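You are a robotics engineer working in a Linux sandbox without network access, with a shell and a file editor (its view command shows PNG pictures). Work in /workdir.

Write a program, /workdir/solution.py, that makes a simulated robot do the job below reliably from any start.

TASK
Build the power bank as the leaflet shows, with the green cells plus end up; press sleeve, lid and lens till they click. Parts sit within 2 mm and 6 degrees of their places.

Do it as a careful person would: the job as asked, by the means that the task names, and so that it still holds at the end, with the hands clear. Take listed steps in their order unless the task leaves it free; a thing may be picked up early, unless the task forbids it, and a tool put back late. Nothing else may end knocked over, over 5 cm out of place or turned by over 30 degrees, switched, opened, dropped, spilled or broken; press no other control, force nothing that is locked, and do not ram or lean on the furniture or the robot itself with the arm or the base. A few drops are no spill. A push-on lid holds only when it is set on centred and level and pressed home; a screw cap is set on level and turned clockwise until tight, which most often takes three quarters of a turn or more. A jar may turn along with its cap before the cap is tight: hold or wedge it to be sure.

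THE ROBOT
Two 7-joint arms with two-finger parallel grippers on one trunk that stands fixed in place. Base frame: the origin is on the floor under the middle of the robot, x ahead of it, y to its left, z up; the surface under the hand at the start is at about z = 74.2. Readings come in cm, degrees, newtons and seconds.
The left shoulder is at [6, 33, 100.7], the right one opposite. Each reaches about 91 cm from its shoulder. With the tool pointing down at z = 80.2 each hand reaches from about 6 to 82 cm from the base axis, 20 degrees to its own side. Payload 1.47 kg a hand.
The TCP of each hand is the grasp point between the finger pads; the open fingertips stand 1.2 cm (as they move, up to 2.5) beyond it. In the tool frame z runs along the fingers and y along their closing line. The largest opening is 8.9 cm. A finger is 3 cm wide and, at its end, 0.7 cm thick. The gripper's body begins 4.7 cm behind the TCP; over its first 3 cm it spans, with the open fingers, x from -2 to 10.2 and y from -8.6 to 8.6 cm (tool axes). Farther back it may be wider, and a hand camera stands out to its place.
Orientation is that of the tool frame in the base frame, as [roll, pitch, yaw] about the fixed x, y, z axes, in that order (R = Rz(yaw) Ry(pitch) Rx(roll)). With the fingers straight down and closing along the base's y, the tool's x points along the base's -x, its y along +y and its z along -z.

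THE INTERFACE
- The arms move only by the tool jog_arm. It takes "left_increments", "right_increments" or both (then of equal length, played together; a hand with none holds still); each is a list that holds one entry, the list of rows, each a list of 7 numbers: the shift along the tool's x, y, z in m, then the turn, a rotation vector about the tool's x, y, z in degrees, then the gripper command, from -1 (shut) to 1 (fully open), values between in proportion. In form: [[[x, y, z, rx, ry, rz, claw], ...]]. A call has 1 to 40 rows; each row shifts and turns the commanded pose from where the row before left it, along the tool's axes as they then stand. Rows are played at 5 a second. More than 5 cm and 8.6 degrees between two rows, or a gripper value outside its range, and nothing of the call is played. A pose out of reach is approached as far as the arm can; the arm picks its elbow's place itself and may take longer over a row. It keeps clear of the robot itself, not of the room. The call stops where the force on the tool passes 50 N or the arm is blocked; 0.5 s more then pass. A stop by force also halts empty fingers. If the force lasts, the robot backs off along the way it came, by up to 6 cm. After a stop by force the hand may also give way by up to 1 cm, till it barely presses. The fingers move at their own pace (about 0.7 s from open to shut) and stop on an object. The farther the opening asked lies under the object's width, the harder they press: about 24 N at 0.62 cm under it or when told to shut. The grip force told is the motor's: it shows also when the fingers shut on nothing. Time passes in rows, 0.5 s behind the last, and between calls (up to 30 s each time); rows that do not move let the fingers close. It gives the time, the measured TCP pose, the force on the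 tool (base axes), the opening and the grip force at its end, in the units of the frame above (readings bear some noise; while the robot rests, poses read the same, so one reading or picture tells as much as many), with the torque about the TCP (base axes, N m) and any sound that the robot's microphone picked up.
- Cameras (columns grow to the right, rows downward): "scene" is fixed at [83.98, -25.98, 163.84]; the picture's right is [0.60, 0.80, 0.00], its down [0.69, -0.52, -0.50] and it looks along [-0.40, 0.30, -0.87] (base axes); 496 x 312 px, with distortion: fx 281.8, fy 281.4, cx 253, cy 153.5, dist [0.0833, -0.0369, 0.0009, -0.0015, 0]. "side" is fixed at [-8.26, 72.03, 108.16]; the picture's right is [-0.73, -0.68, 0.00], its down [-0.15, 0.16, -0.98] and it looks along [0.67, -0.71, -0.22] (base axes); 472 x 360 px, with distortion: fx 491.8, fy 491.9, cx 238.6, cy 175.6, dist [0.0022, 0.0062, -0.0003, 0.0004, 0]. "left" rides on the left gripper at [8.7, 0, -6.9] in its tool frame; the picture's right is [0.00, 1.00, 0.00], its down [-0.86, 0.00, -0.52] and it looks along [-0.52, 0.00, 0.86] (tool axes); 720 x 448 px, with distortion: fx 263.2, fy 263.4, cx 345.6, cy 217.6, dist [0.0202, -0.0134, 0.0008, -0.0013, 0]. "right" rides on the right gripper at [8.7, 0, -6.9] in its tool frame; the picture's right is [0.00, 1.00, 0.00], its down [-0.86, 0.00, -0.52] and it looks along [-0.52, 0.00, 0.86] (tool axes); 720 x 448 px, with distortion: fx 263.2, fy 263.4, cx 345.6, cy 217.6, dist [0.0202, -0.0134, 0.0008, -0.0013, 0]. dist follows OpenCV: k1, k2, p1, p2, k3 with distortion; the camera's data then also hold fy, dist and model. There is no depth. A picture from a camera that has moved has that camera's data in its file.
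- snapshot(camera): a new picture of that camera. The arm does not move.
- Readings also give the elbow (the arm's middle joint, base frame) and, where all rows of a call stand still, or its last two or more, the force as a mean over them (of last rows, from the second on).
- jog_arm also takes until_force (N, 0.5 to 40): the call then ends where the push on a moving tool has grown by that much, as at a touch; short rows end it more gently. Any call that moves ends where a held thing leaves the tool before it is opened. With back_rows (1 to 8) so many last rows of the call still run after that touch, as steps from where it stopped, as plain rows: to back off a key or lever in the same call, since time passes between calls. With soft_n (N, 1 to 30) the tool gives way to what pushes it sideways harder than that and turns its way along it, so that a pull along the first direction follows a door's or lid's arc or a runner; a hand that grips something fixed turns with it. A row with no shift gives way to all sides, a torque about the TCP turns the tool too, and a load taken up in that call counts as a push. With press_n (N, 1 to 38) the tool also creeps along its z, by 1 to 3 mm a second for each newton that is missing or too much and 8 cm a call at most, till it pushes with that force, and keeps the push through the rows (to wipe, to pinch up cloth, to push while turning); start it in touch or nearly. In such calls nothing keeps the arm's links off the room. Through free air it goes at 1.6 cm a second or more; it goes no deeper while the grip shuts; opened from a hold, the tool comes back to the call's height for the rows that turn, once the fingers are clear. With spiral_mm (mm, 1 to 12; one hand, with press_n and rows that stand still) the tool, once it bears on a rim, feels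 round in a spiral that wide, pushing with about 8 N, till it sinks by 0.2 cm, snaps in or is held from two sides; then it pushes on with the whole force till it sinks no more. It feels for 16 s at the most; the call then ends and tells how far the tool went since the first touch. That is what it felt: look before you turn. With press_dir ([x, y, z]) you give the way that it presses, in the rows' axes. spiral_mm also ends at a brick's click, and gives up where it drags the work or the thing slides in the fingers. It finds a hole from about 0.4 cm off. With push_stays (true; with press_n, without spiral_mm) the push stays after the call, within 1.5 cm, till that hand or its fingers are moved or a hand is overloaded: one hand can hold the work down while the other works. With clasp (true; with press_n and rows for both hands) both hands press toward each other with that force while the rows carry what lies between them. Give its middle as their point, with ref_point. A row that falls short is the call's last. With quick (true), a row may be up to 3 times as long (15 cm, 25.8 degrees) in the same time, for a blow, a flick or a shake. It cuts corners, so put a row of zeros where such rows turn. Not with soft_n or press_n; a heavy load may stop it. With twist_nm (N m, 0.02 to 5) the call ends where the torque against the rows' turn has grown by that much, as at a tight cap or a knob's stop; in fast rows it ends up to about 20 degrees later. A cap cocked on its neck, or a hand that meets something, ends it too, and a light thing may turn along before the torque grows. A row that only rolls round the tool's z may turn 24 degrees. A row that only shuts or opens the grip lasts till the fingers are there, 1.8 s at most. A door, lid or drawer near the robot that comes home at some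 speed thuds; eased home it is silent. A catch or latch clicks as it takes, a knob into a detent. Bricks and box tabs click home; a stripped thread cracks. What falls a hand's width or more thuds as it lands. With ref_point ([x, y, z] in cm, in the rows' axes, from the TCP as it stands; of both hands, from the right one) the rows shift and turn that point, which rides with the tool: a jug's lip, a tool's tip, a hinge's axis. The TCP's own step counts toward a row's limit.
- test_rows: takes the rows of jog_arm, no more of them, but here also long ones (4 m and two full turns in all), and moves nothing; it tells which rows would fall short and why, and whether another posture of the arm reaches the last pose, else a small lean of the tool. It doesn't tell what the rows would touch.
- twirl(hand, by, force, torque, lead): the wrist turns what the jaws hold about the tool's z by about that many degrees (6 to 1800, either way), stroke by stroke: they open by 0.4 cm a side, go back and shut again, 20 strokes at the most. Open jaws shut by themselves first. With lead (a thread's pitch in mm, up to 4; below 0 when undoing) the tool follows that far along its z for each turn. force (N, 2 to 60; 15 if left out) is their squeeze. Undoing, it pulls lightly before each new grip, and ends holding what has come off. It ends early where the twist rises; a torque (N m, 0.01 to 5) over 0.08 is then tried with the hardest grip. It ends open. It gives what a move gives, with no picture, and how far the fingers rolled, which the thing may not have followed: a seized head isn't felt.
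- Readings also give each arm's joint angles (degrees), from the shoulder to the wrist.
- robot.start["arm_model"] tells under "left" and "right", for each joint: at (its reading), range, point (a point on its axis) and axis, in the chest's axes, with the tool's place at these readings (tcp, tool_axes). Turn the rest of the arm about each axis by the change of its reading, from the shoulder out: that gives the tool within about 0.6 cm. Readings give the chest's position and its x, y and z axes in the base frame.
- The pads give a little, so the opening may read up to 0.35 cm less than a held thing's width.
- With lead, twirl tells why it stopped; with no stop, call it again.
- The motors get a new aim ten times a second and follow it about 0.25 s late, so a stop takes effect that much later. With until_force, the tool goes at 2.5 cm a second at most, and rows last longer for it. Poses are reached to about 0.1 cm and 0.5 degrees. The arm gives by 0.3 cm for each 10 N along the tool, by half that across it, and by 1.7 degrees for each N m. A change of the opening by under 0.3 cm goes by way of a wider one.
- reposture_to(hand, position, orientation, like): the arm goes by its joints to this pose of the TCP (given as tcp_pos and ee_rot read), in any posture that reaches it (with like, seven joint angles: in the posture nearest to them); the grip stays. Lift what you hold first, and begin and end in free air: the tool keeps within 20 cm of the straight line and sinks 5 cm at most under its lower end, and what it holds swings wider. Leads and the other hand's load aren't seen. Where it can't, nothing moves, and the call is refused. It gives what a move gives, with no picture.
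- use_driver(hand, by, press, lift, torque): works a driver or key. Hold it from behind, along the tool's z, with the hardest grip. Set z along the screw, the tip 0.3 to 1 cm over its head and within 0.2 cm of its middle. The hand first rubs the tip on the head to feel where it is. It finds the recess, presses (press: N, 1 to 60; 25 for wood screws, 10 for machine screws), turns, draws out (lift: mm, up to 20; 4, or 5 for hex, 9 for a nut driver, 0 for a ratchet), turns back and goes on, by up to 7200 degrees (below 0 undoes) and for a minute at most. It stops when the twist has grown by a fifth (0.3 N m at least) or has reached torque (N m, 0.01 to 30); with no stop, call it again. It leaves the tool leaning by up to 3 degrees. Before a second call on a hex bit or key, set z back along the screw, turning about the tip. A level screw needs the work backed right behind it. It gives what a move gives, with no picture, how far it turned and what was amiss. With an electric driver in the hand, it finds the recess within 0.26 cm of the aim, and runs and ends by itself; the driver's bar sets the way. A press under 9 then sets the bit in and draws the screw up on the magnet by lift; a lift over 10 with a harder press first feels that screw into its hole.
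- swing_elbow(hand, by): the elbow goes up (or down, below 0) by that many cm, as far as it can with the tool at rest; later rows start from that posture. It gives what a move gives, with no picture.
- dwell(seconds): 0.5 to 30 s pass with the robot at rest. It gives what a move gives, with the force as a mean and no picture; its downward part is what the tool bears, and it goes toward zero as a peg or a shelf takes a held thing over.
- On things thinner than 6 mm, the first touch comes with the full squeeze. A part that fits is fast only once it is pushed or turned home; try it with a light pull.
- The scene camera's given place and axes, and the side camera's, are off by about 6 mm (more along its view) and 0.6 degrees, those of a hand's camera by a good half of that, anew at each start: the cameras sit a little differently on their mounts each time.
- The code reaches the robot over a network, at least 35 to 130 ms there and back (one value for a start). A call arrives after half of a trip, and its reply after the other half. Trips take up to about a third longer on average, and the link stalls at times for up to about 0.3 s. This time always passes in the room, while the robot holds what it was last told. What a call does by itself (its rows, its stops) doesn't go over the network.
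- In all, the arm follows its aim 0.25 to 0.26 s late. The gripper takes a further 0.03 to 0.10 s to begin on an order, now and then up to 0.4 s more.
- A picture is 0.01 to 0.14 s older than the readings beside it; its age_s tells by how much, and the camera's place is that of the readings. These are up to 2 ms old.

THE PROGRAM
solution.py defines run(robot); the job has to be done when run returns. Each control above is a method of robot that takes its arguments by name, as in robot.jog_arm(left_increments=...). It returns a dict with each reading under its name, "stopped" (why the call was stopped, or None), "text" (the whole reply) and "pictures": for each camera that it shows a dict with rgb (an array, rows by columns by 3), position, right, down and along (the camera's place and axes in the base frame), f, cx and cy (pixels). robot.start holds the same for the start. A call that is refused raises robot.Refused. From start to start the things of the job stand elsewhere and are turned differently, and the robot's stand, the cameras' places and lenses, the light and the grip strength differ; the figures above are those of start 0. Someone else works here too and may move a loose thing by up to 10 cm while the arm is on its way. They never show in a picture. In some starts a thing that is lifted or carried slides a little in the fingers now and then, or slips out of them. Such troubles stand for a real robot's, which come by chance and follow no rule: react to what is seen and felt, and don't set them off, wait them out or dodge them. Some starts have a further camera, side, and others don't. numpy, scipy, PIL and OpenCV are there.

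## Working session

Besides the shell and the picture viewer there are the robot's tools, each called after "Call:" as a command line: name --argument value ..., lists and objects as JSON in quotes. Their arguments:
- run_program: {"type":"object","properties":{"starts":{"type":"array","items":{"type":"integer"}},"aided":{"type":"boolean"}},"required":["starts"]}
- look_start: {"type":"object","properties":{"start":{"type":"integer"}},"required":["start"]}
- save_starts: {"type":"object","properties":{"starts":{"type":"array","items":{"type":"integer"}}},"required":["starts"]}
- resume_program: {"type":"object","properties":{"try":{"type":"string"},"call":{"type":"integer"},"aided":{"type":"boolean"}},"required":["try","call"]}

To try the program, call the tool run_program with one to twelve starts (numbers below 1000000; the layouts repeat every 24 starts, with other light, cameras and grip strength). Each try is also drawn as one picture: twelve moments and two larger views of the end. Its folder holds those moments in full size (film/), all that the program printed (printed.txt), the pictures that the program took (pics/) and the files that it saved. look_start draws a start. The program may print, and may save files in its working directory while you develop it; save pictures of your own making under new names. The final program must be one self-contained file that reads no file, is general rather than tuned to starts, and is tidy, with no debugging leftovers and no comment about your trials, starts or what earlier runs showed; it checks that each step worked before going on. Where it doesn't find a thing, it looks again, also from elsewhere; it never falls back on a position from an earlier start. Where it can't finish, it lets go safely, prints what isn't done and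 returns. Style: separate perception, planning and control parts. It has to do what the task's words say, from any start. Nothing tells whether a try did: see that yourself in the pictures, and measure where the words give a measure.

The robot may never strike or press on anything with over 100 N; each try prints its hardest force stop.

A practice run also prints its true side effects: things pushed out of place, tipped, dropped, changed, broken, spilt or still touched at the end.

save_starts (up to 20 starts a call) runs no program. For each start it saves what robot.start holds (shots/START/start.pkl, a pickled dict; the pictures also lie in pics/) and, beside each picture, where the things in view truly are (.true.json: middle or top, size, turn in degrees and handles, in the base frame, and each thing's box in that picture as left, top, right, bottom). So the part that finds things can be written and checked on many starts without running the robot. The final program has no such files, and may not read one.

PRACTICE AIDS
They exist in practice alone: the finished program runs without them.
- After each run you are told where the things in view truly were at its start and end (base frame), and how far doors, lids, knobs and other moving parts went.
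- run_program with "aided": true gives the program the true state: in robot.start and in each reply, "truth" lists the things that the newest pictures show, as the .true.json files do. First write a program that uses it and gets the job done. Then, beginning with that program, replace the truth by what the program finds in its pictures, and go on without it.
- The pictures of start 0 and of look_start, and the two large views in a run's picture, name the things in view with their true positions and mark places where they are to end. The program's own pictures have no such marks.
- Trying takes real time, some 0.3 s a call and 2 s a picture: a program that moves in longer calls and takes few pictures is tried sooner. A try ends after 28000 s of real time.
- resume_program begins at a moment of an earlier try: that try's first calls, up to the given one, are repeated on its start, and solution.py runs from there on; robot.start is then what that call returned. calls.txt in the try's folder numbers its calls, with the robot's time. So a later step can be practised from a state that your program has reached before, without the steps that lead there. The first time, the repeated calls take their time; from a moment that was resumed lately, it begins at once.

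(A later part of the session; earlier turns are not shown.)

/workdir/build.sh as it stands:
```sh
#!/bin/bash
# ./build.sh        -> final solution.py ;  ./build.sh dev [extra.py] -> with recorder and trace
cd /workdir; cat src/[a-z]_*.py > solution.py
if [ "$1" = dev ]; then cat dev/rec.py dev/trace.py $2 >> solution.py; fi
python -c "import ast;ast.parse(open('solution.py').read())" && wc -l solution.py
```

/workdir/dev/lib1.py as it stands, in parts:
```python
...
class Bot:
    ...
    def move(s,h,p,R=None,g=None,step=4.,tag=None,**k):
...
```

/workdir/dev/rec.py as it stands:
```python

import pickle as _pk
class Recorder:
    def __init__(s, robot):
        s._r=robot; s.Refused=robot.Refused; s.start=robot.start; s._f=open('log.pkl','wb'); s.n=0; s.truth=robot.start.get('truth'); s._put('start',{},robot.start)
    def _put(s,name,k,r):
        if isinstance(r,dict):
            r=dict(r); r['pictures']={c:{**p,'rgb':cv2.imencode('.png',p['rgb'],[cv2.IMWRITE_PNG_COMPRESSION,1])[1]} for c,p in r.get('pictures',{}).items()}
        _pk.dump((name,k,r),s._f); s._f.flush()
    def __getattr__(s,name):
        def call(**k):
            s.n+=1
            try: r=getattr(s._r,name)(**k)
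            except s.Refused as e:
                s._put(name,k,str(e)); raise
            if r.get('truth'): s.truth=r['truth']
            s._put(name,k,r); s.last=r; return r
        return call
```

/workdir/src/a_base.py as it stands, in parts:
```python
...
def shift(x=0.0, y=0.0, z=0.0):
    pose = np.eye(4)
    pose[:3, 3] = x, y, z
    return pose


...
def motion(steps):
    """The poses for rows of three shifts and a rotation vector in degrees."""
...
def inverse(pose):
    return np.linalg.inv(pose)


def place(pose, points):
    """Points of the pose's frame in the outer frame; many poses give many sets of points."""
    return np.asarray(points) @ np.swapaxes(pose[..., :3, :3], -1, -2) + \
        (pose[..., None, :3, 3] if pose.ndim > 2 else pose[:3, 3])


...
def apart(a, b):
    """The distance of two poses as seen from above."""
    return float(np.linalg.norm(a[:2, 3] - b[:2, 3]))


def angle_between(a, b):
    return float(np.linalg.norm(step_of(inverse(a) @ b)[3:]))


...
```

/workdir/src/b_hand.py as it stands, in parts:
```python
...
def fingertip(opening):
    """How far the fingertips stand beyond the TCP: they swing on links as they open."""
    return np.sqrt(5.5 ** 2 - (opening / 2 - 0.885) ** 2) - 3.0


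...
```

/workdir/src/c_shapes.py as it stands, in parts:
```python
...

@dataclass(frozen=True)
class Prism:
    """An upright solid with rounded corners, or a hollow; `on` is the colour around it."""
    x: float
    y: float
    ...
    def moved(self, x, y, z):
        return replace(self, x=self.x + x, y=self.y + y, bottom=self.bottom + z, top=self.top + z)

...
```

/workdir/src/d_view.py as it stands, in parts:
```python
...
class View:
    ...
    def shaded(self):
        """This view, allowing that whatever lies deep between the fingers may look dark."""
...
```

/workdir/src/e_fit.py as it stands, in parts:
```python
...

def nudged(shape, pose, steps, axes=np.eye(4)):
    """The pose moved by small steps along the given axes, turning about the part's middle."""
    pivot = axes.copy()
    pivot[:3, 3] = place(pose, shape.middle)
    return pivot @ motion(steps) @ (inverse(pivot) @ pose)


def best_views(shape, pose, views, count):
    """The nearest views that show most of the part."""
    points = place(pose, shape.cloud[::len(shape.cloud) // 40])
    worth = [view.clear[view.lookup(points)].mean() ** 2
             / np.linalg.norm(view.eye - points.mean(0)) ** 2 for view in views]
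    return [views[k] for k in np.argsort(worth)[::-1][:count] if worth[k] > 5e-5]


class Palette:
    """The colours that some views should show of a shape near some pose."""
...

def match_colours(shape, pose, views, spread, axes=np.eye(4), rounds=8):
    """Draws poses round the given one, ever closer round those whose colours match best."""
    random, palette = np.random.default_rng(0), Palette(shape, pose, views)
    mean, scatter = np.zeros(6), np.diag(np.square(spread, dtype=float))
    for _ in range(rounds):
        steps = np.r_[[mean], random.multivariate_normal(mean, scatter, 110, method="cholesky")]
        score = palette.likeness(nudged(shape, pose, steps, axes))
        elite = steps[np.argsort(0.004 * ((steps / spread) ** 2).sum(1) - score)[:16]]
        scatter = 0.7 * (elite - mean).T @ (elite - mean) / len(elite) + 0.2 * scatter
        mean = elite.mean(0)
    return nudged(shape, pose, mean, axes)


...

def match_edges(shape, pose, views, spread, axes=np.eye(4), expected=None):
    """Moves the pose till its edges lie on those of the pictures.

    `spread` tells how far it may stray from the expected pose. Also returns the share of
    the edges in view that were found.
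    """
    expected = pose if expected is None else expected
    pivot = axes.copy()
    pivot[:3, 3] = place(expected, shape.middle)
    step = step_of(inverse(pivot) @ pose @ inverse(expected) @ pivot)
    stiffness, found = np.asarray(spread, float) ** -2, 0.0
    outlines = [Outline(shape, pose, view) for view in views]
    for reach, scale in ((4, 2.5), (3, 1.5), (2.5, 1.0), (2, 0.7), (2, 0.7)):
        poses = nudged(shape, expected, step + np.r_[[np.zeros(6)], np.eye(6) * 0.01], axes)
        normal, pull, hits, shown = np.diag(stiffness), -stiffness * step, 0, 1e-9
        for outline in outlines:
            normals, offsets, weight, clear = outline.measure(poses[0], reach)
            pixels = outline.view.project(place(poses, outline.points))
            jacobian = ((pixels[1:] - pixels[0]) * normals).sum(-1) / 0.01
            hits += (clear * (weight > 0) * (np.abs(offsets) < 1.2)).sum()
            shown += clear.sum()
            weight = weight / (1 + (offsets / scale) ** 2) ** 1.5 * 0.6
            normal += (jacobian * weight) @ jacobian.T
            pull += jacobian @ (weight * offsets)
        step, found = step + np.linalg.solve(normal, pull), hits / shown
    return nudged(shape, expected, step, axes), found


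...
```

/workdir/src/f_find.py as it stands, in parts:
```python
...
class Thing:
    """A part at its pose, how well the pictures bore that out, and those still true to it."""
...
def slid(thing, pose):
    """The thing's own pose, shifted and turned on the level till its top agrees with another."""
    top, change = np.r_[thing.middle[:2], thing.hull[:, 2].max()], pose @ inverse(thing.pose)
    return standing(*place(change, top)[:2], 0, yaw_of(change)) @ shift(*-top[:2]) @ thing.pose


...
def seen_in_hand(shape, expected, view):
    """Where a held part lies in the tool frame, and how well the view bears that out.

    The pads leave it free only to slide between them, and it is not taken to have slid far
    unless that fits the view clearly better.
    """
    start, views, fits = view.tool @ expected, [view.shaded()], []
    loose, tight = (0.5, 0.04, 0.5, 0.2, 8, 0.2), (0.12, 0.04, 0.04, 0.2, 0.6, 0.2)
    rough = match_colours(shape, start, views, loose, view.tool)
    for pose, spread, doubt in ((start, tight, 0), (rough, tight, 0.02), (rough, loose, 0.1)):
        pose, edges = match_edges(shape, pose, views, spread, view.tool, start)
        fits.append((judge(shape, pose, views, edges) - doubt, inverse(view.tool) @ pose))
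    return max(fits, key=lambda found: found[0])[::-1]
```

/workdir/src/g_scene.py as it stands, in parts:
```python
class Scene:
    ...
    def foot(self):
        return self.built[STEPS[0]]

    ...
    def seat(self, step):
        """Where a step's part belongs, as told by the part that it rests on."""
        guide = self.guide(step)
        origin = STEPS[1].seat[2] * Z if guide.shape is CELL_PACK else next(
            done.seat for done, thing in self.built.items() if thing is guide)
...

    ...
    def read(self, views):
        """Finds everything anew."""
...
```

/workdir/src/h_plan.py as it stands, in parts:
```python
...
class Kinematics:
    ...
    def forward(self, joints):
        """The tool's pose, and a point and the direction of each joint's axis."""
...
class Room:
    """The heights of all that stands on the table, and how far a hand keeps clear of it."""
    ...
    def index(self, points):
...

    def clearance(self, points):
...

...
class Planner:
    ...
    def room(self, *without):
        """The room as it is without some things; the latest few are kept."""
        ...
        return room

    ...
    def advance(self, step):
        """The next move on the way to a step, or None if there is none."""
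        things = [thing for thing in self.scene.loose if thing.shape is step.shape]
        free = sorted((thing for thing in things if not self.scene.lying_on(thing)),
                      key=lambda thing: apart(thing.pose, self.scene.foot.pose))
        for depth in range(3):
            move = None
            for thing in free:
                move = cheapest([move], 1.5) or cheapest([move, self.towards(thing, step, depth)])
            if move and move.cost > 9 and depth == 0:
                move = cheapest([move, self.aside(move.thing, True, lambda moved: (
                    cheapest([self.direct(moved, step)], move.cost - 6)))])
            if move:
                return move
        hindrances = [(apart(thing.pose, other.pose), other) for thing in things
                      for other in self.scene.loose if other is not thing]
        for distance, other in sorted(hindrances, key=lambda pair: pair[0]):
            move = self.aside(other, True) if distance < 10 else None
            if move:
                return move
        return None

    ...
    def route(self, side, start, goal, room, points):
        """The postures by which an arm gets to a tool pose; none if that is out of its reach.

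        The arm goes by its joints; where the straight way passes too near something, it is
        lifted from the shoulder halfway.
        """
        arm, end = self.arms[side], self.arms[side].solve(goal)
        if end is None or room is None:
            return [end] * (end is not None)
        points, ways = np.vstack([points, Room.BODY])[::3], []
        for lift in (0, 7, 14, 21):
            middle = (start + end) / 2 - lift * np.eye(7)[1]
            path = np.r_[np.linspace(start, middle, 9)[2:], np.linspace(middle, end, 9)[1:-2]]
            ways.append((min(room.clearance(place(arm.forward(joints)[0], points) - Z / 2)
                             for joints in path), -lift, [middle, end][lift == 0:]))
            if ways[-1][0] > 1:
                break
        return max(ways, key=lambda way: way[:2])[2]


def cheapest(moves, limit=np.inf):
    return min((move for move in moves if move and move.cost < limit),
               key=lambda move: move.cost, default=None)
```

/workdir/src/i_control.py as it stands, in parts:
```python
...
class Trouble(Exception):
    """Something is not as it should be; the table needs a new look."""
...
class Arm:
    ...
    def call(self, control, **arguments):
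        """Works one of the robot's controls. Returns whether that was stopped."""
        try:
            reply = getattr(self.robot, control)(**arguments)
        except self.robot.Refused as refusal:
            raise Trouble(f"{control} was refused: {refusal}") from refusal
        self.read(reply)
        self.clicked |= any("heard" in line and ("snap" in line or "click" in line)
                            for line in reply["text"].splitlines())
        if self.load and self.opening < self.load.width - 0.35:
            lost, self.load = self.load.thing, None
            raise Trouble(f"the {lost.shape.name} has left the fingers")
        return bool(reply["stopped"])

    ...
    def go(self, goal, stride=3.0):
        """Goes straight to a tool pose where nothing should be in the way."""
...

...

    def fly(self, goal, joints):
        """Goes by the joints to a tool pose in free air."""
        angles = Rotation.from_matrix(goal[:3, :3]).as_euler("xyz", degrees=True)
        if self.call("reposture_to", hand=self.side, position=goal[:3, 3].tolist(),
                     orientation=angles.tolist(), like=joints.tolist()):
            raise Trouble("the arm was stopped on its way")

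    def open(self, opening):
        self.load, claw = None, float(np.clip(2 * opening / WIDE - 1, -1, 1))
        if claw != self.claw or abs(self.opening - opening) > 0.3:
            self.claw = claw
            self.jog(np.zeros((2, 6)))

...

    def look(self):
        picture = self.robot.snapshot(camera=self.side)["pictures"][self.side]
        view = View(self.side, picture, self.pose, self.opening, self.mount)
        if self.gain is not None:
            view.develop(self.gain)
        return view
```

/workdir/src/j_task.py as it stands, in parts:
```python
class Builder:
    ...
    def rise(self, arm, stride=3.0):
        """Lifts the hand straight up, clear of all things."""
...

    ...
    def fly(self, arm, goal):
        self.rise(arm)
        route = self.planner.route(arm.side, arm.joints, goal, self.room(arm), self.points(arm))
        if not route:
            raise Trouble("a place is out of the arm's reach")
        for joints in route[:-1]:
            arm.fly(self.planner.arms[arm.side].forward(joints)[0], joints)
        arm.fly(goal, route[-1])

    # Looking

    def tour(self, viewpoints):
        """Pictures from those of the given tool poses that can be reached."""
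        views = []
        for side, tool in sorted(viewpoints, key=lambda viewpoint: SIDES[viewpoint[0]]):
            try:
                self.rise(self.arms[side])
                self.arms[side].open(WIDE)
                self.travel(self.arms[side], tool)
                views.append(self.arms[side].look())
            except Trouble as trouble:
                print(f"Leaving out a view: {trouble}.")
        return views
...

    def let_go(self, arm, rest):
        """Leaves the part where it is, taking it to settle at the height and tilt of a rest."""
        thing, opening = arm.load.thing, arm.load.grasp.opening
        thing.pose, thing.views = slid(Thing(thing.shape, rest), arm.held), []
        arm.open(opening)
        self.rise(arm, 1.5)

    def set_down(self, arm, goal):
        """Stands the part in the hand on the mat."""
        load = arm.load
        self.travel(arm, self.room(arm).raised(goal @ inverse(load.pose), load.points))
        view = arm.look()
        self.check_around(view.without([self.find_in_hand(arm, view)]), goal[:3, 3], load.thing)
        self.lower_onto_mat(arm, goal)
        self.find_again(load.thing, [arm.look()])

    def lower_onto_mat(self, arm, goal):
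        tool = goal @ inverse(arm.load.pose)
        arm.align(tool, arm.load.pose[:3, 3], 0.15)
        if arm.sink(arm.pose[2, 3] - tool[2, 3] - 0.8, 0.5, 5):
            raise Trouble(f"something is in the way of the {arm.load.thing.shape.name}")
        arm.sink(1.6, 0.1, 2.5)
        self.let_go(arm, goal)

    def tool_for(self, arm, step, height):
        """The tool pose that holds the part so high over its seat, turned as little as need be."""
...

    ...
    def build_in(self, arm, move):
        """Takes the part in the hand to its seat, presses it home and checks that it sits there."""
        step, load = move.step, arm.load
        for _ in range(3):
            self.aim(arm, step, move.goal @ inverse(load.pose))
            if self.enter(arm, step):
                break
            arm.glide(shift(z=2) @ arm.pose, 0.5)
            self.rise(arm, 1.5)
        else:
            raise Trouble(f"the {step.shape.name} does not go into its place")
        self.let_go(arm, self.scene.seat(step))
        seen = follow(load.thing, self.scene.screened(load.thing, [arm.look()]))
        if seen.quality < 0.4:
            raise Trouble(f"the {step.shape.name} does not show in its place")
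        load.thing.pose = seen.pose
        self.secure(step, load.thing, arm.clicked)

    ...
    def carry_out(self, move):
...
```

```bash
cd /workdir && cat > dev/ed.py <<'EOF'
def sub(f,a,b,n=1):
    f='src/'+[x for x in __import__('os').listdir('src') if x.startswith(f)][0]
    s=open(f).read(); assert s.count(a)==n,(f,a,s.count(a)); open(f,'w').write(s.replace(a,b))
def between(f,a,b,new):
    f='src/'+[x for x in __import__('os').listdir('src') if x.startswith(f)][0]
    s=open(f).read(); assert s.count(a)==1,(f,a,s.count(a)); i=s.index(a); j=s.index(b,i+len(a)) if b else len(s)
    open(f,'w').write(s[:i]+new+s[j:])
EOF
python - <<'EOF'
import sys; sys.path.insert(0,'dev')
from ed import *
between('e','def nudged','def best_views','''def nudged(pose, steps, pivot):
    """The pose moved by small steps along and about the axes of a pivot."""
    return pivot @ motion(steps) @ (inverse(pivot) @ pose)


''')
sub('e','''def match_colours(shape, pose, views, spread, axes=np.eye(4), rounds=8):''','''def match_colours(shape, pose, views, spread, pivot=None, rounds=8):''')
sub('e','''    random, palette = np.random.default_rng(0), Palette(shape, pose, views)
''','''    pivot = shift(*place(pose, shape.middle)) if pivot is None else pivot
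    random, palette = np.random.default_rng(0), Palette(shape, pose, views)
''')
sub('e','nudged(shape, pose, steps, axes)','nudged(pose, steps, pivot)')
sub('e','nudged(shape, pose, mean, axes)','nudged(pose, mean, pivot)')
sub('e','spread, axes=np.eye(4), expected=None','spread, pivot=None, expected=None')
sub('e','''    pivot = axes.copy()
    pivot[:3, 3] = place(expected, shape.middle)
''','''    pivot = shift(*place(expected, shape.middle)) if pivot is None else pivot
''')
sub('e','nudged(shape, expected, step + np.r_[[np.zeros(6)], np.eye(6) * 0.01], axes)','nudged(expected, step + np.r_[[np.zeros(6)], np.eye(6) * 0.01], pivot)')
sub('e','nudged(shape, expected, step, axes)','nudged(expected, step, pivot)')
between('f','''    start, views, fits = view.tool''','        fits.append','''    start, views, fits = view.tool @ expected, [view.shaded()], []
    pads = view.tool @ shift(z=fingertip(view.opening) - 0.6)
    loose, tight = (0.2, 0.04, 0.6, 0.2, 8, 0.2), (0.1, 0.04, 0.04, 0.2, 0.6, 0.2)
    rough = match_colours(shape, start, views, loose, pads)
    for pose, spread, doubt in ((start, tight, 0), (rough, tight, 0.02), (rough, loose, 0.12)):
        pose, edges = match_edges(shape, pose, views, spread, pads, start)
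''')
sub('i','''    def look(self):
''','''    def look(self):
        """A picture, taken once the arm has come to rest."""
        self.call("dwell", seconds=0.5)
''')
between('i','    def fly(self','    def open(','''    def fly(self, goal, joints):
        """Goes by the joints to a tool pose in free air."""
        angles = Rotation.from_matrix(goal[:3, :3]).as_euler("xyz", degrees=True)
        if self.call("reposture_to", hand=self.side, position=goal[:3, 3].tolist(),
                     orientation=angles.tolist(), like=joints.tolist()):
            raise Trouble("the arm was stopped on its way")

''')
sub('i','''

@dataclass
class Load:''','''

class Refusal(Trouble):
    """The robot has refused a call, and nothing has moved."""


@dataclass
class Load:''')
sub('i','raise Trouble(f"{control} was refused: {refusal}") from refusal','raise Refusal(f"{control} was refused ({refusal})") from refusal')
between('h','''        points, ways = np.vstack''','''

def cheapest''','''        points, ways = np.vstack([points, Room.BODY])[::3], []
        for lift in (0, 7, 14, 21):
            middle = (start + end) / 2 - lift * np.eye(7)[1]
            path = np.r_[np.linspace(start, middle, 9), np.linspace(middle, end, 9)[1:]]
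            tools = np.array([arm.forward(joints)[0] for joints in path])
            gap = min(room.clearance(place(tool, points) - Z / 2) for tool in tools[2:-2])
            sags = tools[:, 2, 3].min() < tools[[0, -1], 2, 3].min() - 3
            ways.append((gap, not sags, -lift, [middle, end][lift == 0:]))
            if gap > 1 and not sags:
                break
        return max(ways, key=lambda way: way[:3])[3]
''')
between('j','''        for joints in route[:-1]:''','    # Looking','''        for joints in route[:-1]:
            self.hop(arm, joints)
        self.hop(arm, route[-1], goal)

    def hop(self, arm, joints, goal=None, halvings=2):
        """Takes an arm to a posture; a way that the robot refuses is tried in shorter pieces."""
        goal = self.planner.arms[arm.side].forward(joints)[0] if goal is None else goal
        try:
            arm.fly(goal, joints)
        except Refusal:
            if halvings:
                self.hop(arm, (arm.joints + joints) / 2, None, halvings - 1)
                self.hop(arm, joints, goal, halvings - 1)
            else:
                arm.go(goal)

''')
between('j','    def let_go(','    def set_down(','''    def let_go(self, arm, pose):
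        """Leaves the part, which should then settle at a pose."""
        load = arm.load
        load.thing.pose, load.thing.views = pose, []
        arm.open(load.grasp.opening)
        self.rise(arm, 1.5)

''')
sub('j','self.let_go(arm, goal)','self.let_go(arm, slid(Thing(arm.load.thing.shape, goal), arm.held))')
sub('j','''        self.let_go(arm, self.scene.seat(step))''','''        self.let_go(arm, self.tool_for(arm, step, 0) @ load.pose)''')
sub('j','''        if move:
            self.carry_out(move)
        if tilt_of''','''        if move and (apart(move.goal, foot.pose) > 4 or angle_between(move.goal, foot.pose) > 15):
            self.carry_out(move)
        if tilt_of''')
EOF
./build.sh dev
```

```text
2219 solution.py
```

Call:
run_program --starts '[5,6,7,8,9,10,11,12,13,14,15,16]' --aided true

```text
start 5: the program ran to its end; ended at 835 s after 485 calls; force stops 0; side effects: none; picture: runs/020_start5/film.png
truly, at the start (base frame, cm): power bank foot middle [52.4, -2.4, 76.0], turned 166.0 degrees; green cell middle [44.8, 30.5, 77.4], turned -12.0 degrees; green cell middle [55.3, 7.4, 77.4], turned 170.0 degrees; green cell middle [61.8, -1.1, 77.4], turned -131.0 degrees; green cell middle [72.0, 29.4, 77.4], turned -126.0 degrees; green cell middle [71.5, 14.8, 75.1], turned 93.0 degrees; green cell middle [64.2, -13.3, 77.4], turned 54.0 degrees; yellow contact cap middle [70.7, -27.2, 74.9], turned 56.0 degrees; green charger board middle [56.4, -12.4, 75.1], turned 145.0 degrees; blue sleeve middle [73.1, 5.6, 78.0], turned -153.0 degrees; white top lid middle [46.8, -29.5, 74.7], turned -175.0 degrees; orange torch lens middle [61.4, 3.1, 74.9], turned 82.0 degrees; parts stand middle [54.7, -18.0, 74.8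], turned -116.0 degrees; rusty cell middle [59.6, 19.1, 77.9], turned -84.0 degrees; rusty cell middle [63.9, 24.4, 77.9], turned -84.0 degrees; cell rack middle [61.7, 21.7, 75.3], turned -84.0 degrees
truly, at the end (base frame, cm): power bank foot middle [49.0, -0.7, 76.0], turned -88.0 degrees; green cell middle [47.8, 1.4, 78.2], turned 137.0 degrees; green cell middle [50.0, 1.5, 78.2], turned -43.0 degrees; green cell middle [50.1, -0.7, 78.2], turned 47.0 degrees; green cell middle [47.9, -0.8, 78.2], turned 47.0 degrees; green cell middle [48.0, -3.0, 78.2], turned -42.0 degrees; green cell middle [50.2, -2.9, 78.2], turned -133.0 degrees; yellow contact cap middle [49.1, -0.7, 81.4], turned -88.0 degrees; green charger board middle [49.3, -0.7, 82.6], turned -87.0 degrees; blue sleeve middle [49.1, -0.7, 79.0], turned -88.0 degrees; white top lid middle [49.1, -0.7, 83.0], turned -87.0 degrees; orange torch lens middle [49.9, -0.7, 83.7], turned -128.0 degrees; parts stand middle [54.7, -18.0, 74.8], turned -116.0 degrees; cross screwdriver middle [59.5, 40.0, 75.5], turned 0.0 degrees; blue face plate middle [59.5, 52.0, 74.6], turned 0.0 degrees; rusty cell middle [59.6, 19.1, 77.9], turned -84.0 degrees
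The power bank is built.

start 6: the program ran to its end; ended at 785 s after 498 calls; force stops 0; side effects: none; picture: runs/020_start6/film.png
truly, at the start (base frame, cm): power bank foot middle [45.5, 2.9, 76.0], turned 175.0 degrees; green cell middle [48.0, 36.9, 76.2], turned -130.0 degrees; green cell middle [42.6, 25.1, 77.4], turned -95.0 degrees; green cell middle [51.6, 8.5, 77.4], turned 174.0 degrees; green cell middle [61.3, 26.1, 77.4], turned 108.0 degrees; green cell middle [55.3, 18.0, 77.9], turned -88.0 degrees; green cell middle [54.4, -1.0, 77.4], turned 88.0 degrees; yellow contact cap middle [61.4, -3.4, 74.9], turned 104.0 degrees; green charger board middle [53.5, -18.2, 75.8], turned 12.0 degrees; blue sleeve middle [66.7, -18.8, 78.0], turned -89.0 degrees; white top lid middle [55.3, -17.6, 74.7], turned -102.0 degrees; orange torch lens middle [37.8, -9.4, 74.9], turned -149.0 degrees; parts stand middle [43.5, -25.0, 74.8], turned -90.0 degrees; rusty cell middle [50.5, 17.8, 77.9], turned -88.0 degrees; rusty cell middle [55.1, 22.8, 77.9], turned -88.0 degrees; cell rack middle [52.8, 20.3, 75.3], turned -88.0 degrees
truly, at the end (base frame, cm): power bank foot middle [43.5, 1.2, 76.0], turned -98.0 degrees; green cell middle [42.1, -0.8, 78.2], turned -72.0 degrees; green cell middle [42.8, 3.5, 78.2], turned 67.0 degrees; green cell middle [44.6, 1.0, 78.2], turned -38.0 degrees; green cell middle [42.4, 1.3, 78.2], turned -111.0 degrees; green cell middle [44.3, -1.2, 78.2], turned -138.0 degrees; green cell middle [44.9, 3.2, 78.2], turned -111.0 degrees; yellow contact cap middle [43.5, 1.2, 81.4], turned -98.0 degrees; green charger board middle [43.6, 1.2, 82.4], turned -98.0 degrees; blue sleeve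 middle [43.5, 1.2, 78.9], turned -98.0 degrees; white top lid middle [43.5, 1.2, 82.9], turned -98.0 degrees; orange torch lens middle [44.3, 1.1, 83.6], turned -79.0 degrees; parts stand middle [43.5, -25.0, 74.8], turned -90.0 degrees; cross screwdriver middle [49.5, 40.0, 75.5], turned 0.0 degrees; blue face plate middle [49.5, 52.0, 74.6], turned 0.0 degrees; rusty cell middle [55.1, 22.8, 77.9], turned -88.0 degrees
Looking again, as the cap does not show where it should be.
The power bank is built.

start 7: the program did not end by itself; ended at 72 s after 62 calls; force stops 0; side effects: none; picture: runs/020_start7/film.png
truly, at the start (base frame, cm): power bank foot middle [45.0, 16.6, 76.0], turned -121.0 degrees; green cell middle [38.8, 26.2, 77.4], turned 153.0 degrees; green cell middle [54.1, 17.9, 77.9], turned -90.0 degrees; green cell middle [39.1, -3.4, 77.4], turned 180.0 degrees; green cell middle [65.0, 19.7, 77.4], turned -25.0 degrees; green cell middle [66.9, -3.2, 77.4], turned -83.0 degrees; green cell middle [60.2, 2.2, 77.4], turned 105.0 degrees; yellow contact cap middle [41.3, -20.6, 74.9], turned -27.0 degrees; green charger board middle [45.7, -11.0, 74.8], turned -10.0 degrees; blue sleeve middle [62.0, -35.5, 78.0], turned 138.0 degrees; white top lid middle [58.9, -8.6, 74.7], turned -95.0 degrees; orange torch lens middle [46.3, -5.4, 74.9], turned 142.0 degrees; rusty cell middle [54.1, 13.1, 77.9], turned -90.0 degrees; rusty cell middle [58.9, 17.9, 77.9], turned -90.0 degrees; cell rack middle [56.5, 15.5, 75.3], turned -90.0 degrees; cross screwdriver middle [54.5, 35.0, 75.5], turned 0.0 degrees
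truly, at the end (base frame, cm): power bank foot middle [45.0, 16.6, 76.0], turned -121.0 degrees; green cell middle [38.8, 26.2, 77.4], turned 153.0 degrees; green cell middle [54.1, 17.9, 77.9], turned -90.0 degrees; green cell middle [39.1, -3.4, 77.4], turned 180.0 degrees; green cell middle [65.0, 19.7, 77.4], turned -25.0 degrees; green cell middle [66.9, -3.2, 77.4], turned -83.0 degrees; green cell middle [60.2, 2.2, 77.4], turned 105.0 degrees; yellow contact cap middle [41.3, -20.6, 74.9], turned -27.0 degrees; green charger board middle [45.7, -11.0, 74.8], turned -10.0 degrees; blue sleeve middle [62.0, -35.5, 78.0], turned 138.0 degrees; white top lid middle [58.9, -8.6, 74.7], turned -95.0 degrees; orange torch lens middle [46.3, -5.4, 74.9], turned 142.0 degrees; cross screwdriver middle [54.5, 35.0, 75.5], turned 0.0 degrees; rusty cell middle [54.1, 13.1, 77.9], turned -90.0 degrees; rusty cell middle [58.9, 17.9, 77.9], turned -90.0 degrees; cell rack middle [56.5, 15.5, 75.3], turned -90.0 degrees

start 8: the program did not end by itself; ended at 80 s after 62 calls; force stops 0; side effects: none; picture: runs/020_start8/film.png
truly, at the start (base frame, cm): power bank foot middle [70.7, 23.8, 76.0], turned -35.0 degrees; green cell middle [45.9, 28.5, 77.4], turned 103.0 degrees; green cell middle [49.6, 37.5, 77.4], turned 180.0 degrees; green cell middle [59.3, 6.9, 77.4], turned 17.0 degrees; green cell middle [71.6, 42.7, 74.9], turned 2.0 degrees; green cell middle [69.6, 14.5, 77.4], turned -71.0 degrees; green cell middle [64.8, 7.2, 77.4], turned 121.0 degrees; yellow contact cap middle [47.0, -5.8, 74.9], turned 104.0 degrees; green charger board middle [50.1, -5.2, 75.9], turned -165.0 degrees; blue sleeve middle [64.8,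 -6.4, 78.0], turned 131.0 degrees; white top lid middle [71.9, 6.0, 74.7], turned -115.0 degrees; orange torch lens middle [41.2, 2.6, 74.9], turned 124.0 degrees; plate screw middle [43.0, 80.0, 75.6], turned -90.0 degrees; parts stand middle [48.5, -20.0, 74.8], turned -90.0 degrees; screw rack middle [43.0, 84.5, 74.6], turned -90.0 degrees; blue face plate middle [54.5, 57.0, 74.6], turned 0.0 degrees
truly, at the end (base frame, cm): power bank foot middle [70.7, 23.8, 76.0], turned -35.0 degrees; green cell middle [45.9, 28.5, 77.4], turned 103.0 degrees; green cell middle [49.6, 37.5, 77.4], turned 180.0 degrees; green cell middle [59.3, 6.9, 77.4], turned 17.0 degrees; green cell middle [71.6, 42.7, 74.9], turned 2.0 degrees; green cell middle [69.6, 14.5, 77.4], turned -71.0 degrees; green cell middle [64.8, 7.2, 77.4], turned 121.0 degrees; yellow contact cap middle [47.0, -5.8, 74.9], turned 104.0 degrees; green charger board middle [50.1, -5.2, 75.9], turned -165.0 degrees; blue sleeve middle [64.8, -6.4, 78.0], turned 131.0 degrees; white top lid middle [71.9, 6.0, 74.7], turned -115.0 degrees; orange torch lens middle [41.2, 2.6, 74.9], turned 124.0 degrees; rusty cell middle [54.1, 23.1, 77.9], turned -90.0 degrees; rusty cell middle [58.9, 27.9, 77.9], turned -90.0 degrees; cell rack middle [56.5, 25.5, 75.3], turned -90.0 degrees; cross screwdriver middle [54.5, 45.0, 75.5], turned 0.0 degrees

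start 9: the program ran to its end; ended at 700 s after 416 calls; force stops 0; side effects: none; picture: runs/020_start9/film.png
truly, at the start (base frame, cm): power bank foot middle [69.5, -9.0, 76.0], turned 22.0 degrees; green cell middle [57.7, 31.5, 74.9], turned -30.0 degrees; green cell middle [45.1, 23.7, 77.4], turned 21.0 degrees; green cell middle [53.9, 0.6, 77.4], turned 80.0 degrees; green cell middle [72.7, 11.5, 77.4], turned 42.0 degrees; green cell middle [71.7, 15.7, 77.4], turned -53.0 degrees; green cell middle [60.2, 0.5, 77.4], turned 131.0 degrees; yellow contact cap middle [41.5, 11.3, 74.9], turned -124.0 degrees; green charger board middle [47.1, 3.0, 74.8], turned -177.0 degrees; blue sleeve middle [57.9, -9.2, 78.0], turned -64.0 degrees; white top lid middle [70.6, -22.0, 74.7], turned 109.0 degrees; orange torch lens middle [43.8, -17.3, 74.9], turned -141.0 degrees; parts stand middle [48.5, -30.0, 74.8], turned -90.0 degrees; rusty cell middle [54.1, 13.1, 77.9], turned -90.0 degrees; rusty cell middle [58.9, 17.9, 77.9], turned -90.0 degrees; cell rack middle [56.5, 15.5, 75.3], turned -90.0 degrees
truly, at the end (base frame, cm): power bank foot middle [45.8, -7.6, 76.0], turned -88.0 degrees; green cell middle [44.7, -9.8, 78.2], turned 77.0 degrees; green cell middle [46.9, -9.8, 78.2], turned 169.0 degrees; green cell middle [46.8, -5.3, 78.2], turned -103.0 degrees; green cell middle [44.7, -7.6, 78.2], turned 34.0 degrees; green cell middle [44.6, -5.4, 78.2], turned 29.0 degrees; green cell middle [46.9, -7.6, 78.2], turned -83.0 degrees; yellow contact cap middle [45.8, -7.6, 81.4], turned 91.0 degrees; green charger board middle [45.8, -7.5, 82.4], turned -89.0 degrees; blue sleeve middle [45.8, -7.6, 78.9],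 turned -88.0 degrees; white top lid middle [45.8, -7.6, 82.9], turned -89.0 degrees; orange torch lens middle [46.6, -7.6, 83.6], turned 167.0 degrees; parts stand middle [48.5, -30.0, 74.8], turned -90.0 degrees; cross screwdriver middle [54.5, 35.0, 75.5], turned 3.0 degrees; blue face plate middle [54.5, 47.0, 74.6], turned 0.0 degrees; rusty cell middle [58.9, 17.9, 77.9], turned -90.0 degrees
The power bank is built.

start 10: the program ran to its end; ended at 1078 s after 675 calls; force stops 0; side effects: none; picture: runs/020_start10/film.png
truly, at the start (base frame, cm): power bank foot middle [45.7, -0.5, 76.0], turned -11.0 degrees; green cell middle [44.2, 31.5, 77.4], turned -59.0 degrees; green cell middle [44.1, 18.6, 77.4], turned 143.0 degrees; green cell middle [61.0, -7.1, 77.4], turned 37.0 degrees; green cell middle [67.1, 29.1, 77.4], turned 165.0 degrees; green cell middle [67.2, 18.1, 77.4], turned -7.0 degrees; green cell middle [58.9, 3.9, 77.4], turned -52.0 degrees; yellow contact cap middle [70.1, -6.8, 74.9], turned -129.0 degrees; green charger board middle [39.7, -12.0, 74.8], turned 107.0 degrees; blue sleeve middle [69.2, 10.8, 78.0], turned -147.0 degrees; white top lid middle [59.0, -25.2, 74.7], turned -145.0 degrees; orange torch lens middle [50.2, -12.2, 74.9], turned 69.0 degrees; rusty cell middle [54.1, 23.1, 77.9], turned -90.0 degrees; rusty cell middle [58.9, 27.9, 77.9], turned -90.0 degrees; cell rack middle [56.5, 25.5, 75.3], turned -90.0 degrees; cross screwdriver middle [54.5, 45.0, 75.5], turned 0.0 degrees
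truly, at the end (base frame, cm): power bank foot middle [48.1, 0.0, 76.0], turned -87.0 degrees; green cell middle [46.9, 2.1, 78.2], turned 112.0 degrees; green cell middle [49.2, 0.1, 78.2], turned -72.0 degrees; green cell middle [49.1, 2.2, 78.2], turned -162.0 degrees; green cell middle [47.0, -0.1, 78.2], turned -21.0 degrees; green cell middle [49.3, -2.2, 78.2], turned 135.0 degrees; green cell middle [47.1, -2.3, 78.2], turned 16.0 degrees; yellow contact cap middle [48.1, 0.0, 81.4], turned 93.0 degrees; green charger board middle [48.1, 0.0, 82.4], turned -87.0 degrees; blue sleeve middle [48.1, 0.0, 78.9], turned -87.0 degrees; white top lid middle [48.1, 0.0, 82.9], turned -87.0 degrees; orange torch lens middle [48.9, 0.0, 83.6], turned 17.0 degrees; parts stand middle [48.5, -20.0, 74.8], turned -90.0 degrees; cross screwdriver middle [54.5, 45.0, 75.5], turned 0.0 degrees; rusty cell middle [54.1, 23.1, 77.9], turned -90.0 degrees; rusty cell middle [58.9, 27.9, 77.9], turned -90.0 degrees
Looking again, as the green cell has left the fingers.
Looking again, as the green cell has left the fingers.
Looking again, as the board has left the fingers.
The power bank is built.

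start 11: the program ran to its end; ended at 667 s after 437 calls; force stops 0; side effects: none; picture: runs/020_start11/film.png
truly, at the start (base frame, cm): power bank foot middle [65.3, -8.7, 76.0], turned -32.0 degrees; green cell middle [50.0, 20.0, 77.4], turned -104.0 degrees; green cell middle [43.9, 12.2, 77.4], turned 80.0 degrees; green cell middle [49.4, -26.5, 77.4], turned 144.0 degrees; green cell middle [73.6, 19.5, 77.4], turned 142.0 degrees; green cell middle [61.6, 7.4, 77.9], turned -89.0 degrees; green cell middle [59.3, -25.1, 77.4], turned -159.0 degrees; yellow contact cap middle [46.3, -6.2, 74.9], turned 101.0 degrees; green charger board middle [57.7, -39.4, 75.6], turned -40.0 degrees; blue sleeve middle [77.0, -39.1, 78.0], turned 106.0 degrees; white top lid middle [67.2, -21.9, 74.7], turned 68.0 degrees; orange torch lens middle [42.8, 5.4, 74.9], turned -117.0 degrees; rusty cell middle [56.8, 7.3, 77.9], turned -89.0 degrees; parts stand middle [53.7, -39.7, 74.8], turned -126.0 degrees; rusty cell middle [61.6, 12.2, 77.9], turned -89.0 degrees; cell rack middle [59.2, 9.7, 75.3], turned -89.0 degrees
truly, at the end (base frame, cm): power bank foot middle [58.9, -8.9, 76.0], turned -90.0 degrees; green cell middle [57.9, -8.9, 78.2], turned -136.0 degrees; green cell middle [57.8, -6.6, 78.2], turned 73.0 degrees; green cell middle [60.0, -11.0, 78.2], turned -47.0 degrees; green cell middle [57.8, -11.0, 78.2], turned 119.0 degrees; green cell middle [60.0, -8.8, 78.2], turned 133.0 degrees; green cell middle [60.0, -6.6, 78.2], turned -15.0 degrees; yellow contact cap middle [58.9, -8.9, 81.4], turned -90.0 degrees; green charger board middle [58.9, -8.9, 82.4], turned -90.0 degrees; blue sleeve middle [58.9, -8.9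, 78.9], turned -90.0 degrees; white top lid middle [58.9, -8.9, 82.9], turned -90.0 degrees; orange torch lens middle [59.7, -8.9, 83.6], turned 43.0 degrees; blue face plate middle [54.5, 42.0, 74.6], turned 0.0 degrees; cross screwdriver middle [54.5, 30.0, 75.5], turned 0.0 degrees; parts stand middle [53.7, -39.7, 74.8], turned -126.0 degrees; plate screw middle [43.0, 65.0, 75.6], turned -90.0 degrees
The power bank is built.

start 12: the program ran to its end; ended at 1027 s after 650 calls; force stops 0; side effects: none; picture: runs/020_start12/film.png
truly, at the start (base frame, cm): power bank foot middle [54.0, -4.3, 76.0], turned -4.0 degrees; green cell middle [40.1, 31.7, 77.4], turned -135.0 degrees; green cell middle [35.7, 12.0, 77.4], turned 153.0 degrees; green cell middle [42.9, 16.9, 77.4], turned -58.0 degrees; green cell middle [66.1, 29.7, 77.4], turned -82.0 degrees; green cell middle [64.0, 19.1, 77.4], turned -144.0 degrees; green cell middle [60.1, 12.9, 77.4], turned -135.0 degrees; yellow contact cap middle [38.7, -1.3, 74.9], turned 173.0 degrees; green charger board middle [43.2, -29.3, 75.2], turned 4.0 degrees; blue sleeve middle [67.2, -1.1, 78.0], turned 82.0 degrees; white top lid middle [42.9, -14.8, 74.7], turned 172.0 degrees; orange torch lens middle [60.3, 3.5, 74.9], turned 61.0 degrees; rusty cell middle [49.1, 18.1, 77.9], turned -90.0 degrees; rusty cell middle [53.9, 22.9, 77.9], turned -90.0 degrees; parts stand middle [46.0, -25.1, 74.8], turned -108.0 degrees; cell rack middle [51.5, 20.5, 75.3], turned -90.0 degrees
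truly, at the end (base frame, cm): power bank foot middle [51.6, -3.0, 76.0], turned -88.0 degrees; green cell middle [50.6, -5.3, 78.2], turned -43.0 degrees; green cell middle [52.8, -5.2, 78.2], turned -43.0 degrees; green cell middle [52.7, -3.1, 78.2], turned 77.0 degrees; green cell middle [50.5, -3.1, 78.2], turned 77.0 degrees; green cell middle [50.4, -0.9, 78.2], turned 17.0 degrees; green cell middle [52.6, -0.9, 78.2], turned 17.0 degrees; yellow contact cap middle [51.6, -3.0, 81.4], turned -88.0 degrees; green charger board middle [51.5, -3.1, 82.4], turned -88.0 degrees; blue sleeve middle [51.6, -3.0, 78.9], turned -88.0 degrees; white top lid middle [51.6, -3.0, 82.9], turned -88.0 degrees; orange torch lens middle [52.4, -3.0, 83.6], turned -130.0 degrees; parts stand middle [46.0, -25.0, 74.8], turned -108.0 degrees; cross screwdriver middle [49.5, 40.0, 75.5], turned 0.0 degrees; blue face plate middle [49.5, 52.0, 74.6], turned 0.0 degrees; rusty cell middle [53.9, 22.9, 77.9], turned -90.0 degrees
Looking again, as the green cell has left the fingers.
Looking again, as the sleeve does not show where it should be.
The power bank is built.

start 13: the program did not end by itself; ended at 75 s after 62 calls; force stops 0; side effects: none; picture: runs/020_start13/film.png
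truly, at the start (base frame, cm): power bank foot middle [48.6, 3.1, 76.0], turned -98.0 degrees; green cell middle [47.7, 17.2, 77.4], turned -115.0 degrees; green cell middle [57.1, 27.9, 77.9], turned -99.0 degrees; green cell middle [40.5, -16.5, 77.4], turned -110.0 degrees; green cell middle [73.0, 19.0, 77.4], turned -34.0 degrees; green cell middle [61.1, 22.4, 77.9], turned -99.0 degrees; green cell middle [61.8, 4.3, 77.4], turned 12.0 degrees; yellow contact cap middle [39.1, -27.6, 74.9], turned 55.0 degrees; green charger board middle [62.3, -18.8, 74.8], turned 154.0 degrees; blue sleeve middle [40.0, -4.3, 78.0], turned 75.0 degrees; white top lid middle [59.5, -3.5, 74.7], turned 25.0 degrees; orange torch lens middle [65.0, 11.2, 74.9], turned 25.0 degrees; parts stand middle [48.5, -25.0, 74.8], turned -90.0 degrees; rusty cell middle [56.4, 23.2, 77.9], turned -99.0 degrees; rusty cell middle [61.9, 27.2, 77.9], turned -99.0 degrees; cell rack middle [59.1, 25.2, 75.3], turned -99.0 degrees
truly, at the end (base frame, cm): power bank foot middle [48.6, 3.1, 76.0], turned -98.0 degrees; green cell middle [47.7, 17.2, 77.4], turned -115.0 degrees; green cell middle [57.1, 27.9, 77.9], turned -99.0 degrees; green cell middle [40.5, -16.5, 77.4], turned -110.0 degrees; green cell middle [73.0, 19.0, 77.4], turned -34.0 degrees; green cell middle [61.1, 22.4, 77.9], turned -99.0 degrees; green cell middle [61.8, 4.3, 77.4], turned 12.0 degrees; yellow contact cap middle [39.1, -27.6, 74.9], turned 55.0 degrees; green charger board middle [62.3, -18.8, 74.8], turned 154.0 degrees; blue sleeve middle [40.0, -4.3, 78.0], turned 75.0 degrees; white top lid middle [59.5, -3.5, 74.7], turned 25.0 degrees; orange torch lens middle [65.0, 11.2, 74.9], turned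 25.0 degrees; rusty cell middle [56.4, 23.2, 77.9], turned -99.0 degrees; cross screwdriver middle [54.5, 40.0, 75.5], turned 0.0 degrees; cell rack middle [59.1, 25.2, 75.3], turned -99.0 degrees; rusty cell middle [61.9, 27.2, 77.9], turned -99.0 degrees

start 14: the program did not end by itself; ended at 121 s after 75 calls; force stops 0; side effects: none; picture: runs/020_start14/film.png
truly, at the start (base frame, cm): power bank foot middle [54.0, -4.2, 76.0], turned -29.0 degrees; green cell middle [45.4, 25.5, 77.4], turned 130.0 degrees; green cell middle [53.1, 14.7, 77.9], turned -84.0 degrees; green cell middle [45.0, 8.6, 77.4], turned 29.0 degrees; green cell middle [67.2, 21.4, 77.4], turned -30.0 degrees; green cell middle [65.5, 14.5, 77.4], turned 76.0 degrees; green cell middle [67.9, 0.7, 77.4], turned -29.0 degrees; yellow contact cap middle [72.3, -28.6, 74.9], turned -96.0 degrees; green charger board middle [48.9, -33.1, 75.1], turned 50.0 degrees; blue sleeve middle [42.8, -1.3, 78.0], turned 137.0 degrees; white top lid middle [61.9, -19.1, 74.7], turned 179.0 degrees; orange torch lens middle [56.1, -13.4, 74.9], turned 8.0 degrees; rusty cell middle [53.6, 9.9, 77.9], turned -84.0 degrees; rusty cell middle [57.9, 15.2, 77.9], turned -84.0 degrees; cell rack middle [55.7, 12.5, 75.3], turned -84.0 degrees; cross screwdriver middle [54.5, 35.0, 75.5], turned 0.0 degrees
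truly, at the end (base frame, cm): power bank foot middle [54.0, -4.2, 76.0], turned -29.0 degrees; green cell middle [45.4, 25.5, 77.4], turned 130.0 degrees; green cell middle [53.1, 14.7, 77.9], turned -84.0 degrees; green cell middle [45.0, 8.6, 77.4], turned 29.0 degrees; green cell middle [67.2, 21.4, 77.4], turned -30.0 degrees; green cell middle [65.5, 14.5, 77.4], turned 76.0 degrees; green cell middle [67.9, 0.7, 77.4], turned -29.0 degrees; yellow contact cap middle [72.3, -28.6, 74.9], turned -96.0 degrees; green charger board middle [48.9, -33.1, 75.1], turned 50.0 degrees; blue sleeve middle [42.8, -1.3, 78.0], turned 137.0 degrees; white top lid middle [61.9, -19.1, 74.7], turned 179.0 degrees; orange torch lens middle [56.1, -13.4, 74.9], turned 8.0 degrees; parts stand middle [44.5, -31.9, 74.8], turned -125.0 degrees; cross screwdriver middle [54.5, 35.0, 75.5], turned 0.0 degrees; blue face plate middle [54.5, 47.0, 74.6], turned 0.0 degrees; rusty cell middle [57.9, 15.2, 77.9], turned -84.0 degrees

start 15: the program did not end by itself; ended at 74 s after 62 calls; force stops 0; side effects: none; picture: runs/020_start15/film.png
truly, at the start (base frame, cm): power bank foot middle [70.0, -23.3, 76.0], turned -75.0 degrees; green cell middle [48.3, 33.9, 77.4], turned -69.0 degrees; green cell middle [48.0, 28.8, 77.4], turned 162.0 degrees; green cell middle [69.4, -16.0, 77.4], turned 109.0 degrees; green cell middle [77.6, 37.5, 77.4], turned 78.0 degrees; green cell middle [67.4, 11.5, 77.4], turned -108.0 degrees; green cell middle [76.4, 0.8, 77.4], turned -120.0 degrees; yellow contact cap middle [50.2, 15.7, 74.9], turned 172.0 degrees; green charger board middle [46.6, 3.8, 74.8], turned -90.0 degrees; blue sleeve middle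 [64.9, -2.2, 78.0], turned 10.0 degrees; white top lid middle [61.3, 7.8, 74.7], turned 102.0 degrees; orange torch lens middle [73.1, 15.5, 74.9], turned -79.0 degrees; parts stand middle [53.5, -20.0, 74.8], turned -90.0 degrees; rusty cell middle [59.1, 23.1, 77.9], turned -90.0 degrees; cell rack middle [61.5, 25.5, 75.3], turned -90.0 degrees; rusty cell middle [63.9, 27.9, 77.9], turned -90.0 degrees
truly, at the end (base frame, cm): power bank foot middle [70.0, -23.3, 76.0], turned -75.0 degrees; green cell middle [48.3, 33.9, 77.4], turned -69.0 degrees; green cell middle [48.0, 28.8, 77.4], turned 162.0 degrees; green cell middle [69.4, -16.0, 77.4], turned 109.0 degrees; green cell middle [77.6, 37.5, 77.4], turned 78.0 degrees; green cell middle [67.4, 11.5, 77.4], turned -108.0 degrees; green cell middle [76.4, 0.8, 77.4], turned -120.0 degrees; yellow contact cap middle [50.2, 15.7, 74.9], turned 172.0 degrees; green charger board middle [46.6, 3.8, 74.8], turned -90.0 degrees; blue sleeve middle [64.9, -2.2, 78.0], turned 10.0 degrees; white top lid middle [61.3, 7.8, 74.7], turned 102.0 degrees; orange torch lens middle [73.1, 15.5, 74.9], turned -79.0 degrees; rusty cell middle [59.1, 23.1, 77.9], turned -90.0 degrees; cell rack middle [61.5, 25.5, 75.3], turned -90.0 degrees; rusty cell middle [63.9, 27.9, 77.9], turned -90.0 degrees; parts stand middle [53.5, -20.0, 74.8], turned -90.0 degrees

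start 16: the program ran to its end; ended at 863 s after 495 calls; force stops 0; side effects: none; picture: runs/020_start16/film.png
truly, at the start (base frame, cm): power bank foot middle [46.8, 5.5, 76.0], turned -11.0 degrees; green cell middle [46.8, 35.4, 77.4], turned 116.0 degrees; green cell middle [41.8, 31.1, 77.4], turned -21.0 degrees; green cell middle [40.2, 23.6, 77.4], turned 70.0 degrees; green cell middle [62.5, 32.2, 77.4], turned 145.0 degrees; green cell middle [58.3, 13.6, 77.4], turned 163.0 degrees; green cell middle [70.6, -0.9, 77.4], turned -14.0 degrees; yellow contact cap middle [61.8, -28.2, 74.8], turned 36.0 degrees; green charger board middle [48.0, -26.5, 75.4], turned 27.0 degrees; blue sleeve middle [68.0, 10.3, 78.0], turned -158.0 degrees; white top lid middle [57.7, -11.2, 74.7], turned 63.0 degrees; orange torch lens middle [52.8, -2.8, 74.9], turned -156.0 degrees; rusty cell middle [47.4, 22.4, 77.9], turned -95.0 degrees; parts stand middle [45.8, -23.1, 74.8], turned -73.0 degrees; rusty cell middle [52.6, 26.8, 77.9], turned -95.0 degrees; cell rack middle [50.0, 24.6, 75.3], turned -95.0 degrees
truly, at the end (base frame, cm): power bank foot middle [43.7, 4.1, 76.0], turned -80.0 degrees; green cell middle [42.2, 6.0, 78.2], turned -95.0 degrees; green cell middle [45.2, 2.1, 78.2], turned 175.0 degrees; green cell middle [44.8, 4.2, 78.2], turned -125.0 degrees; green cell middle [42.6, 3.8, 78.2], turned -35.0 degrees; green cell middle [44.4, 6.4, 78.2], turned -35.0 degrees; green cell middle [43.0, 1.7, 78.2], turned 85.0 degrees; yellow contact cap middle [43.7, 4.1, 81.4], turned -80.0 degrees; green charger board middle [43.7, 4.1, 82.4], turned -80.0 degrees; blue sleeve middle [43.7, 4.1, 78.9], turned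 -80.0 degrees; white top lid middle [43.7, 4.1, 82.9], turned -80.0 degrees; orange torch lens middle [44.5, 4.2, 83.6], turned 34.0 degrees; parts stand middle [45.8, -23.1, 74.8], turned -73.0 degrees; cross screwdriver middle [49.5, 45.0, 75.5], turned 0.0 degrees; rusty cell middle [52.6, 26.8, 77.9], turned -95.0 degrees; rusty cell middle [47.4, 22.4, 77.9], turned -95.0 degrees
Looking again, as the foot has left the fingers.
The power bank is built.
```

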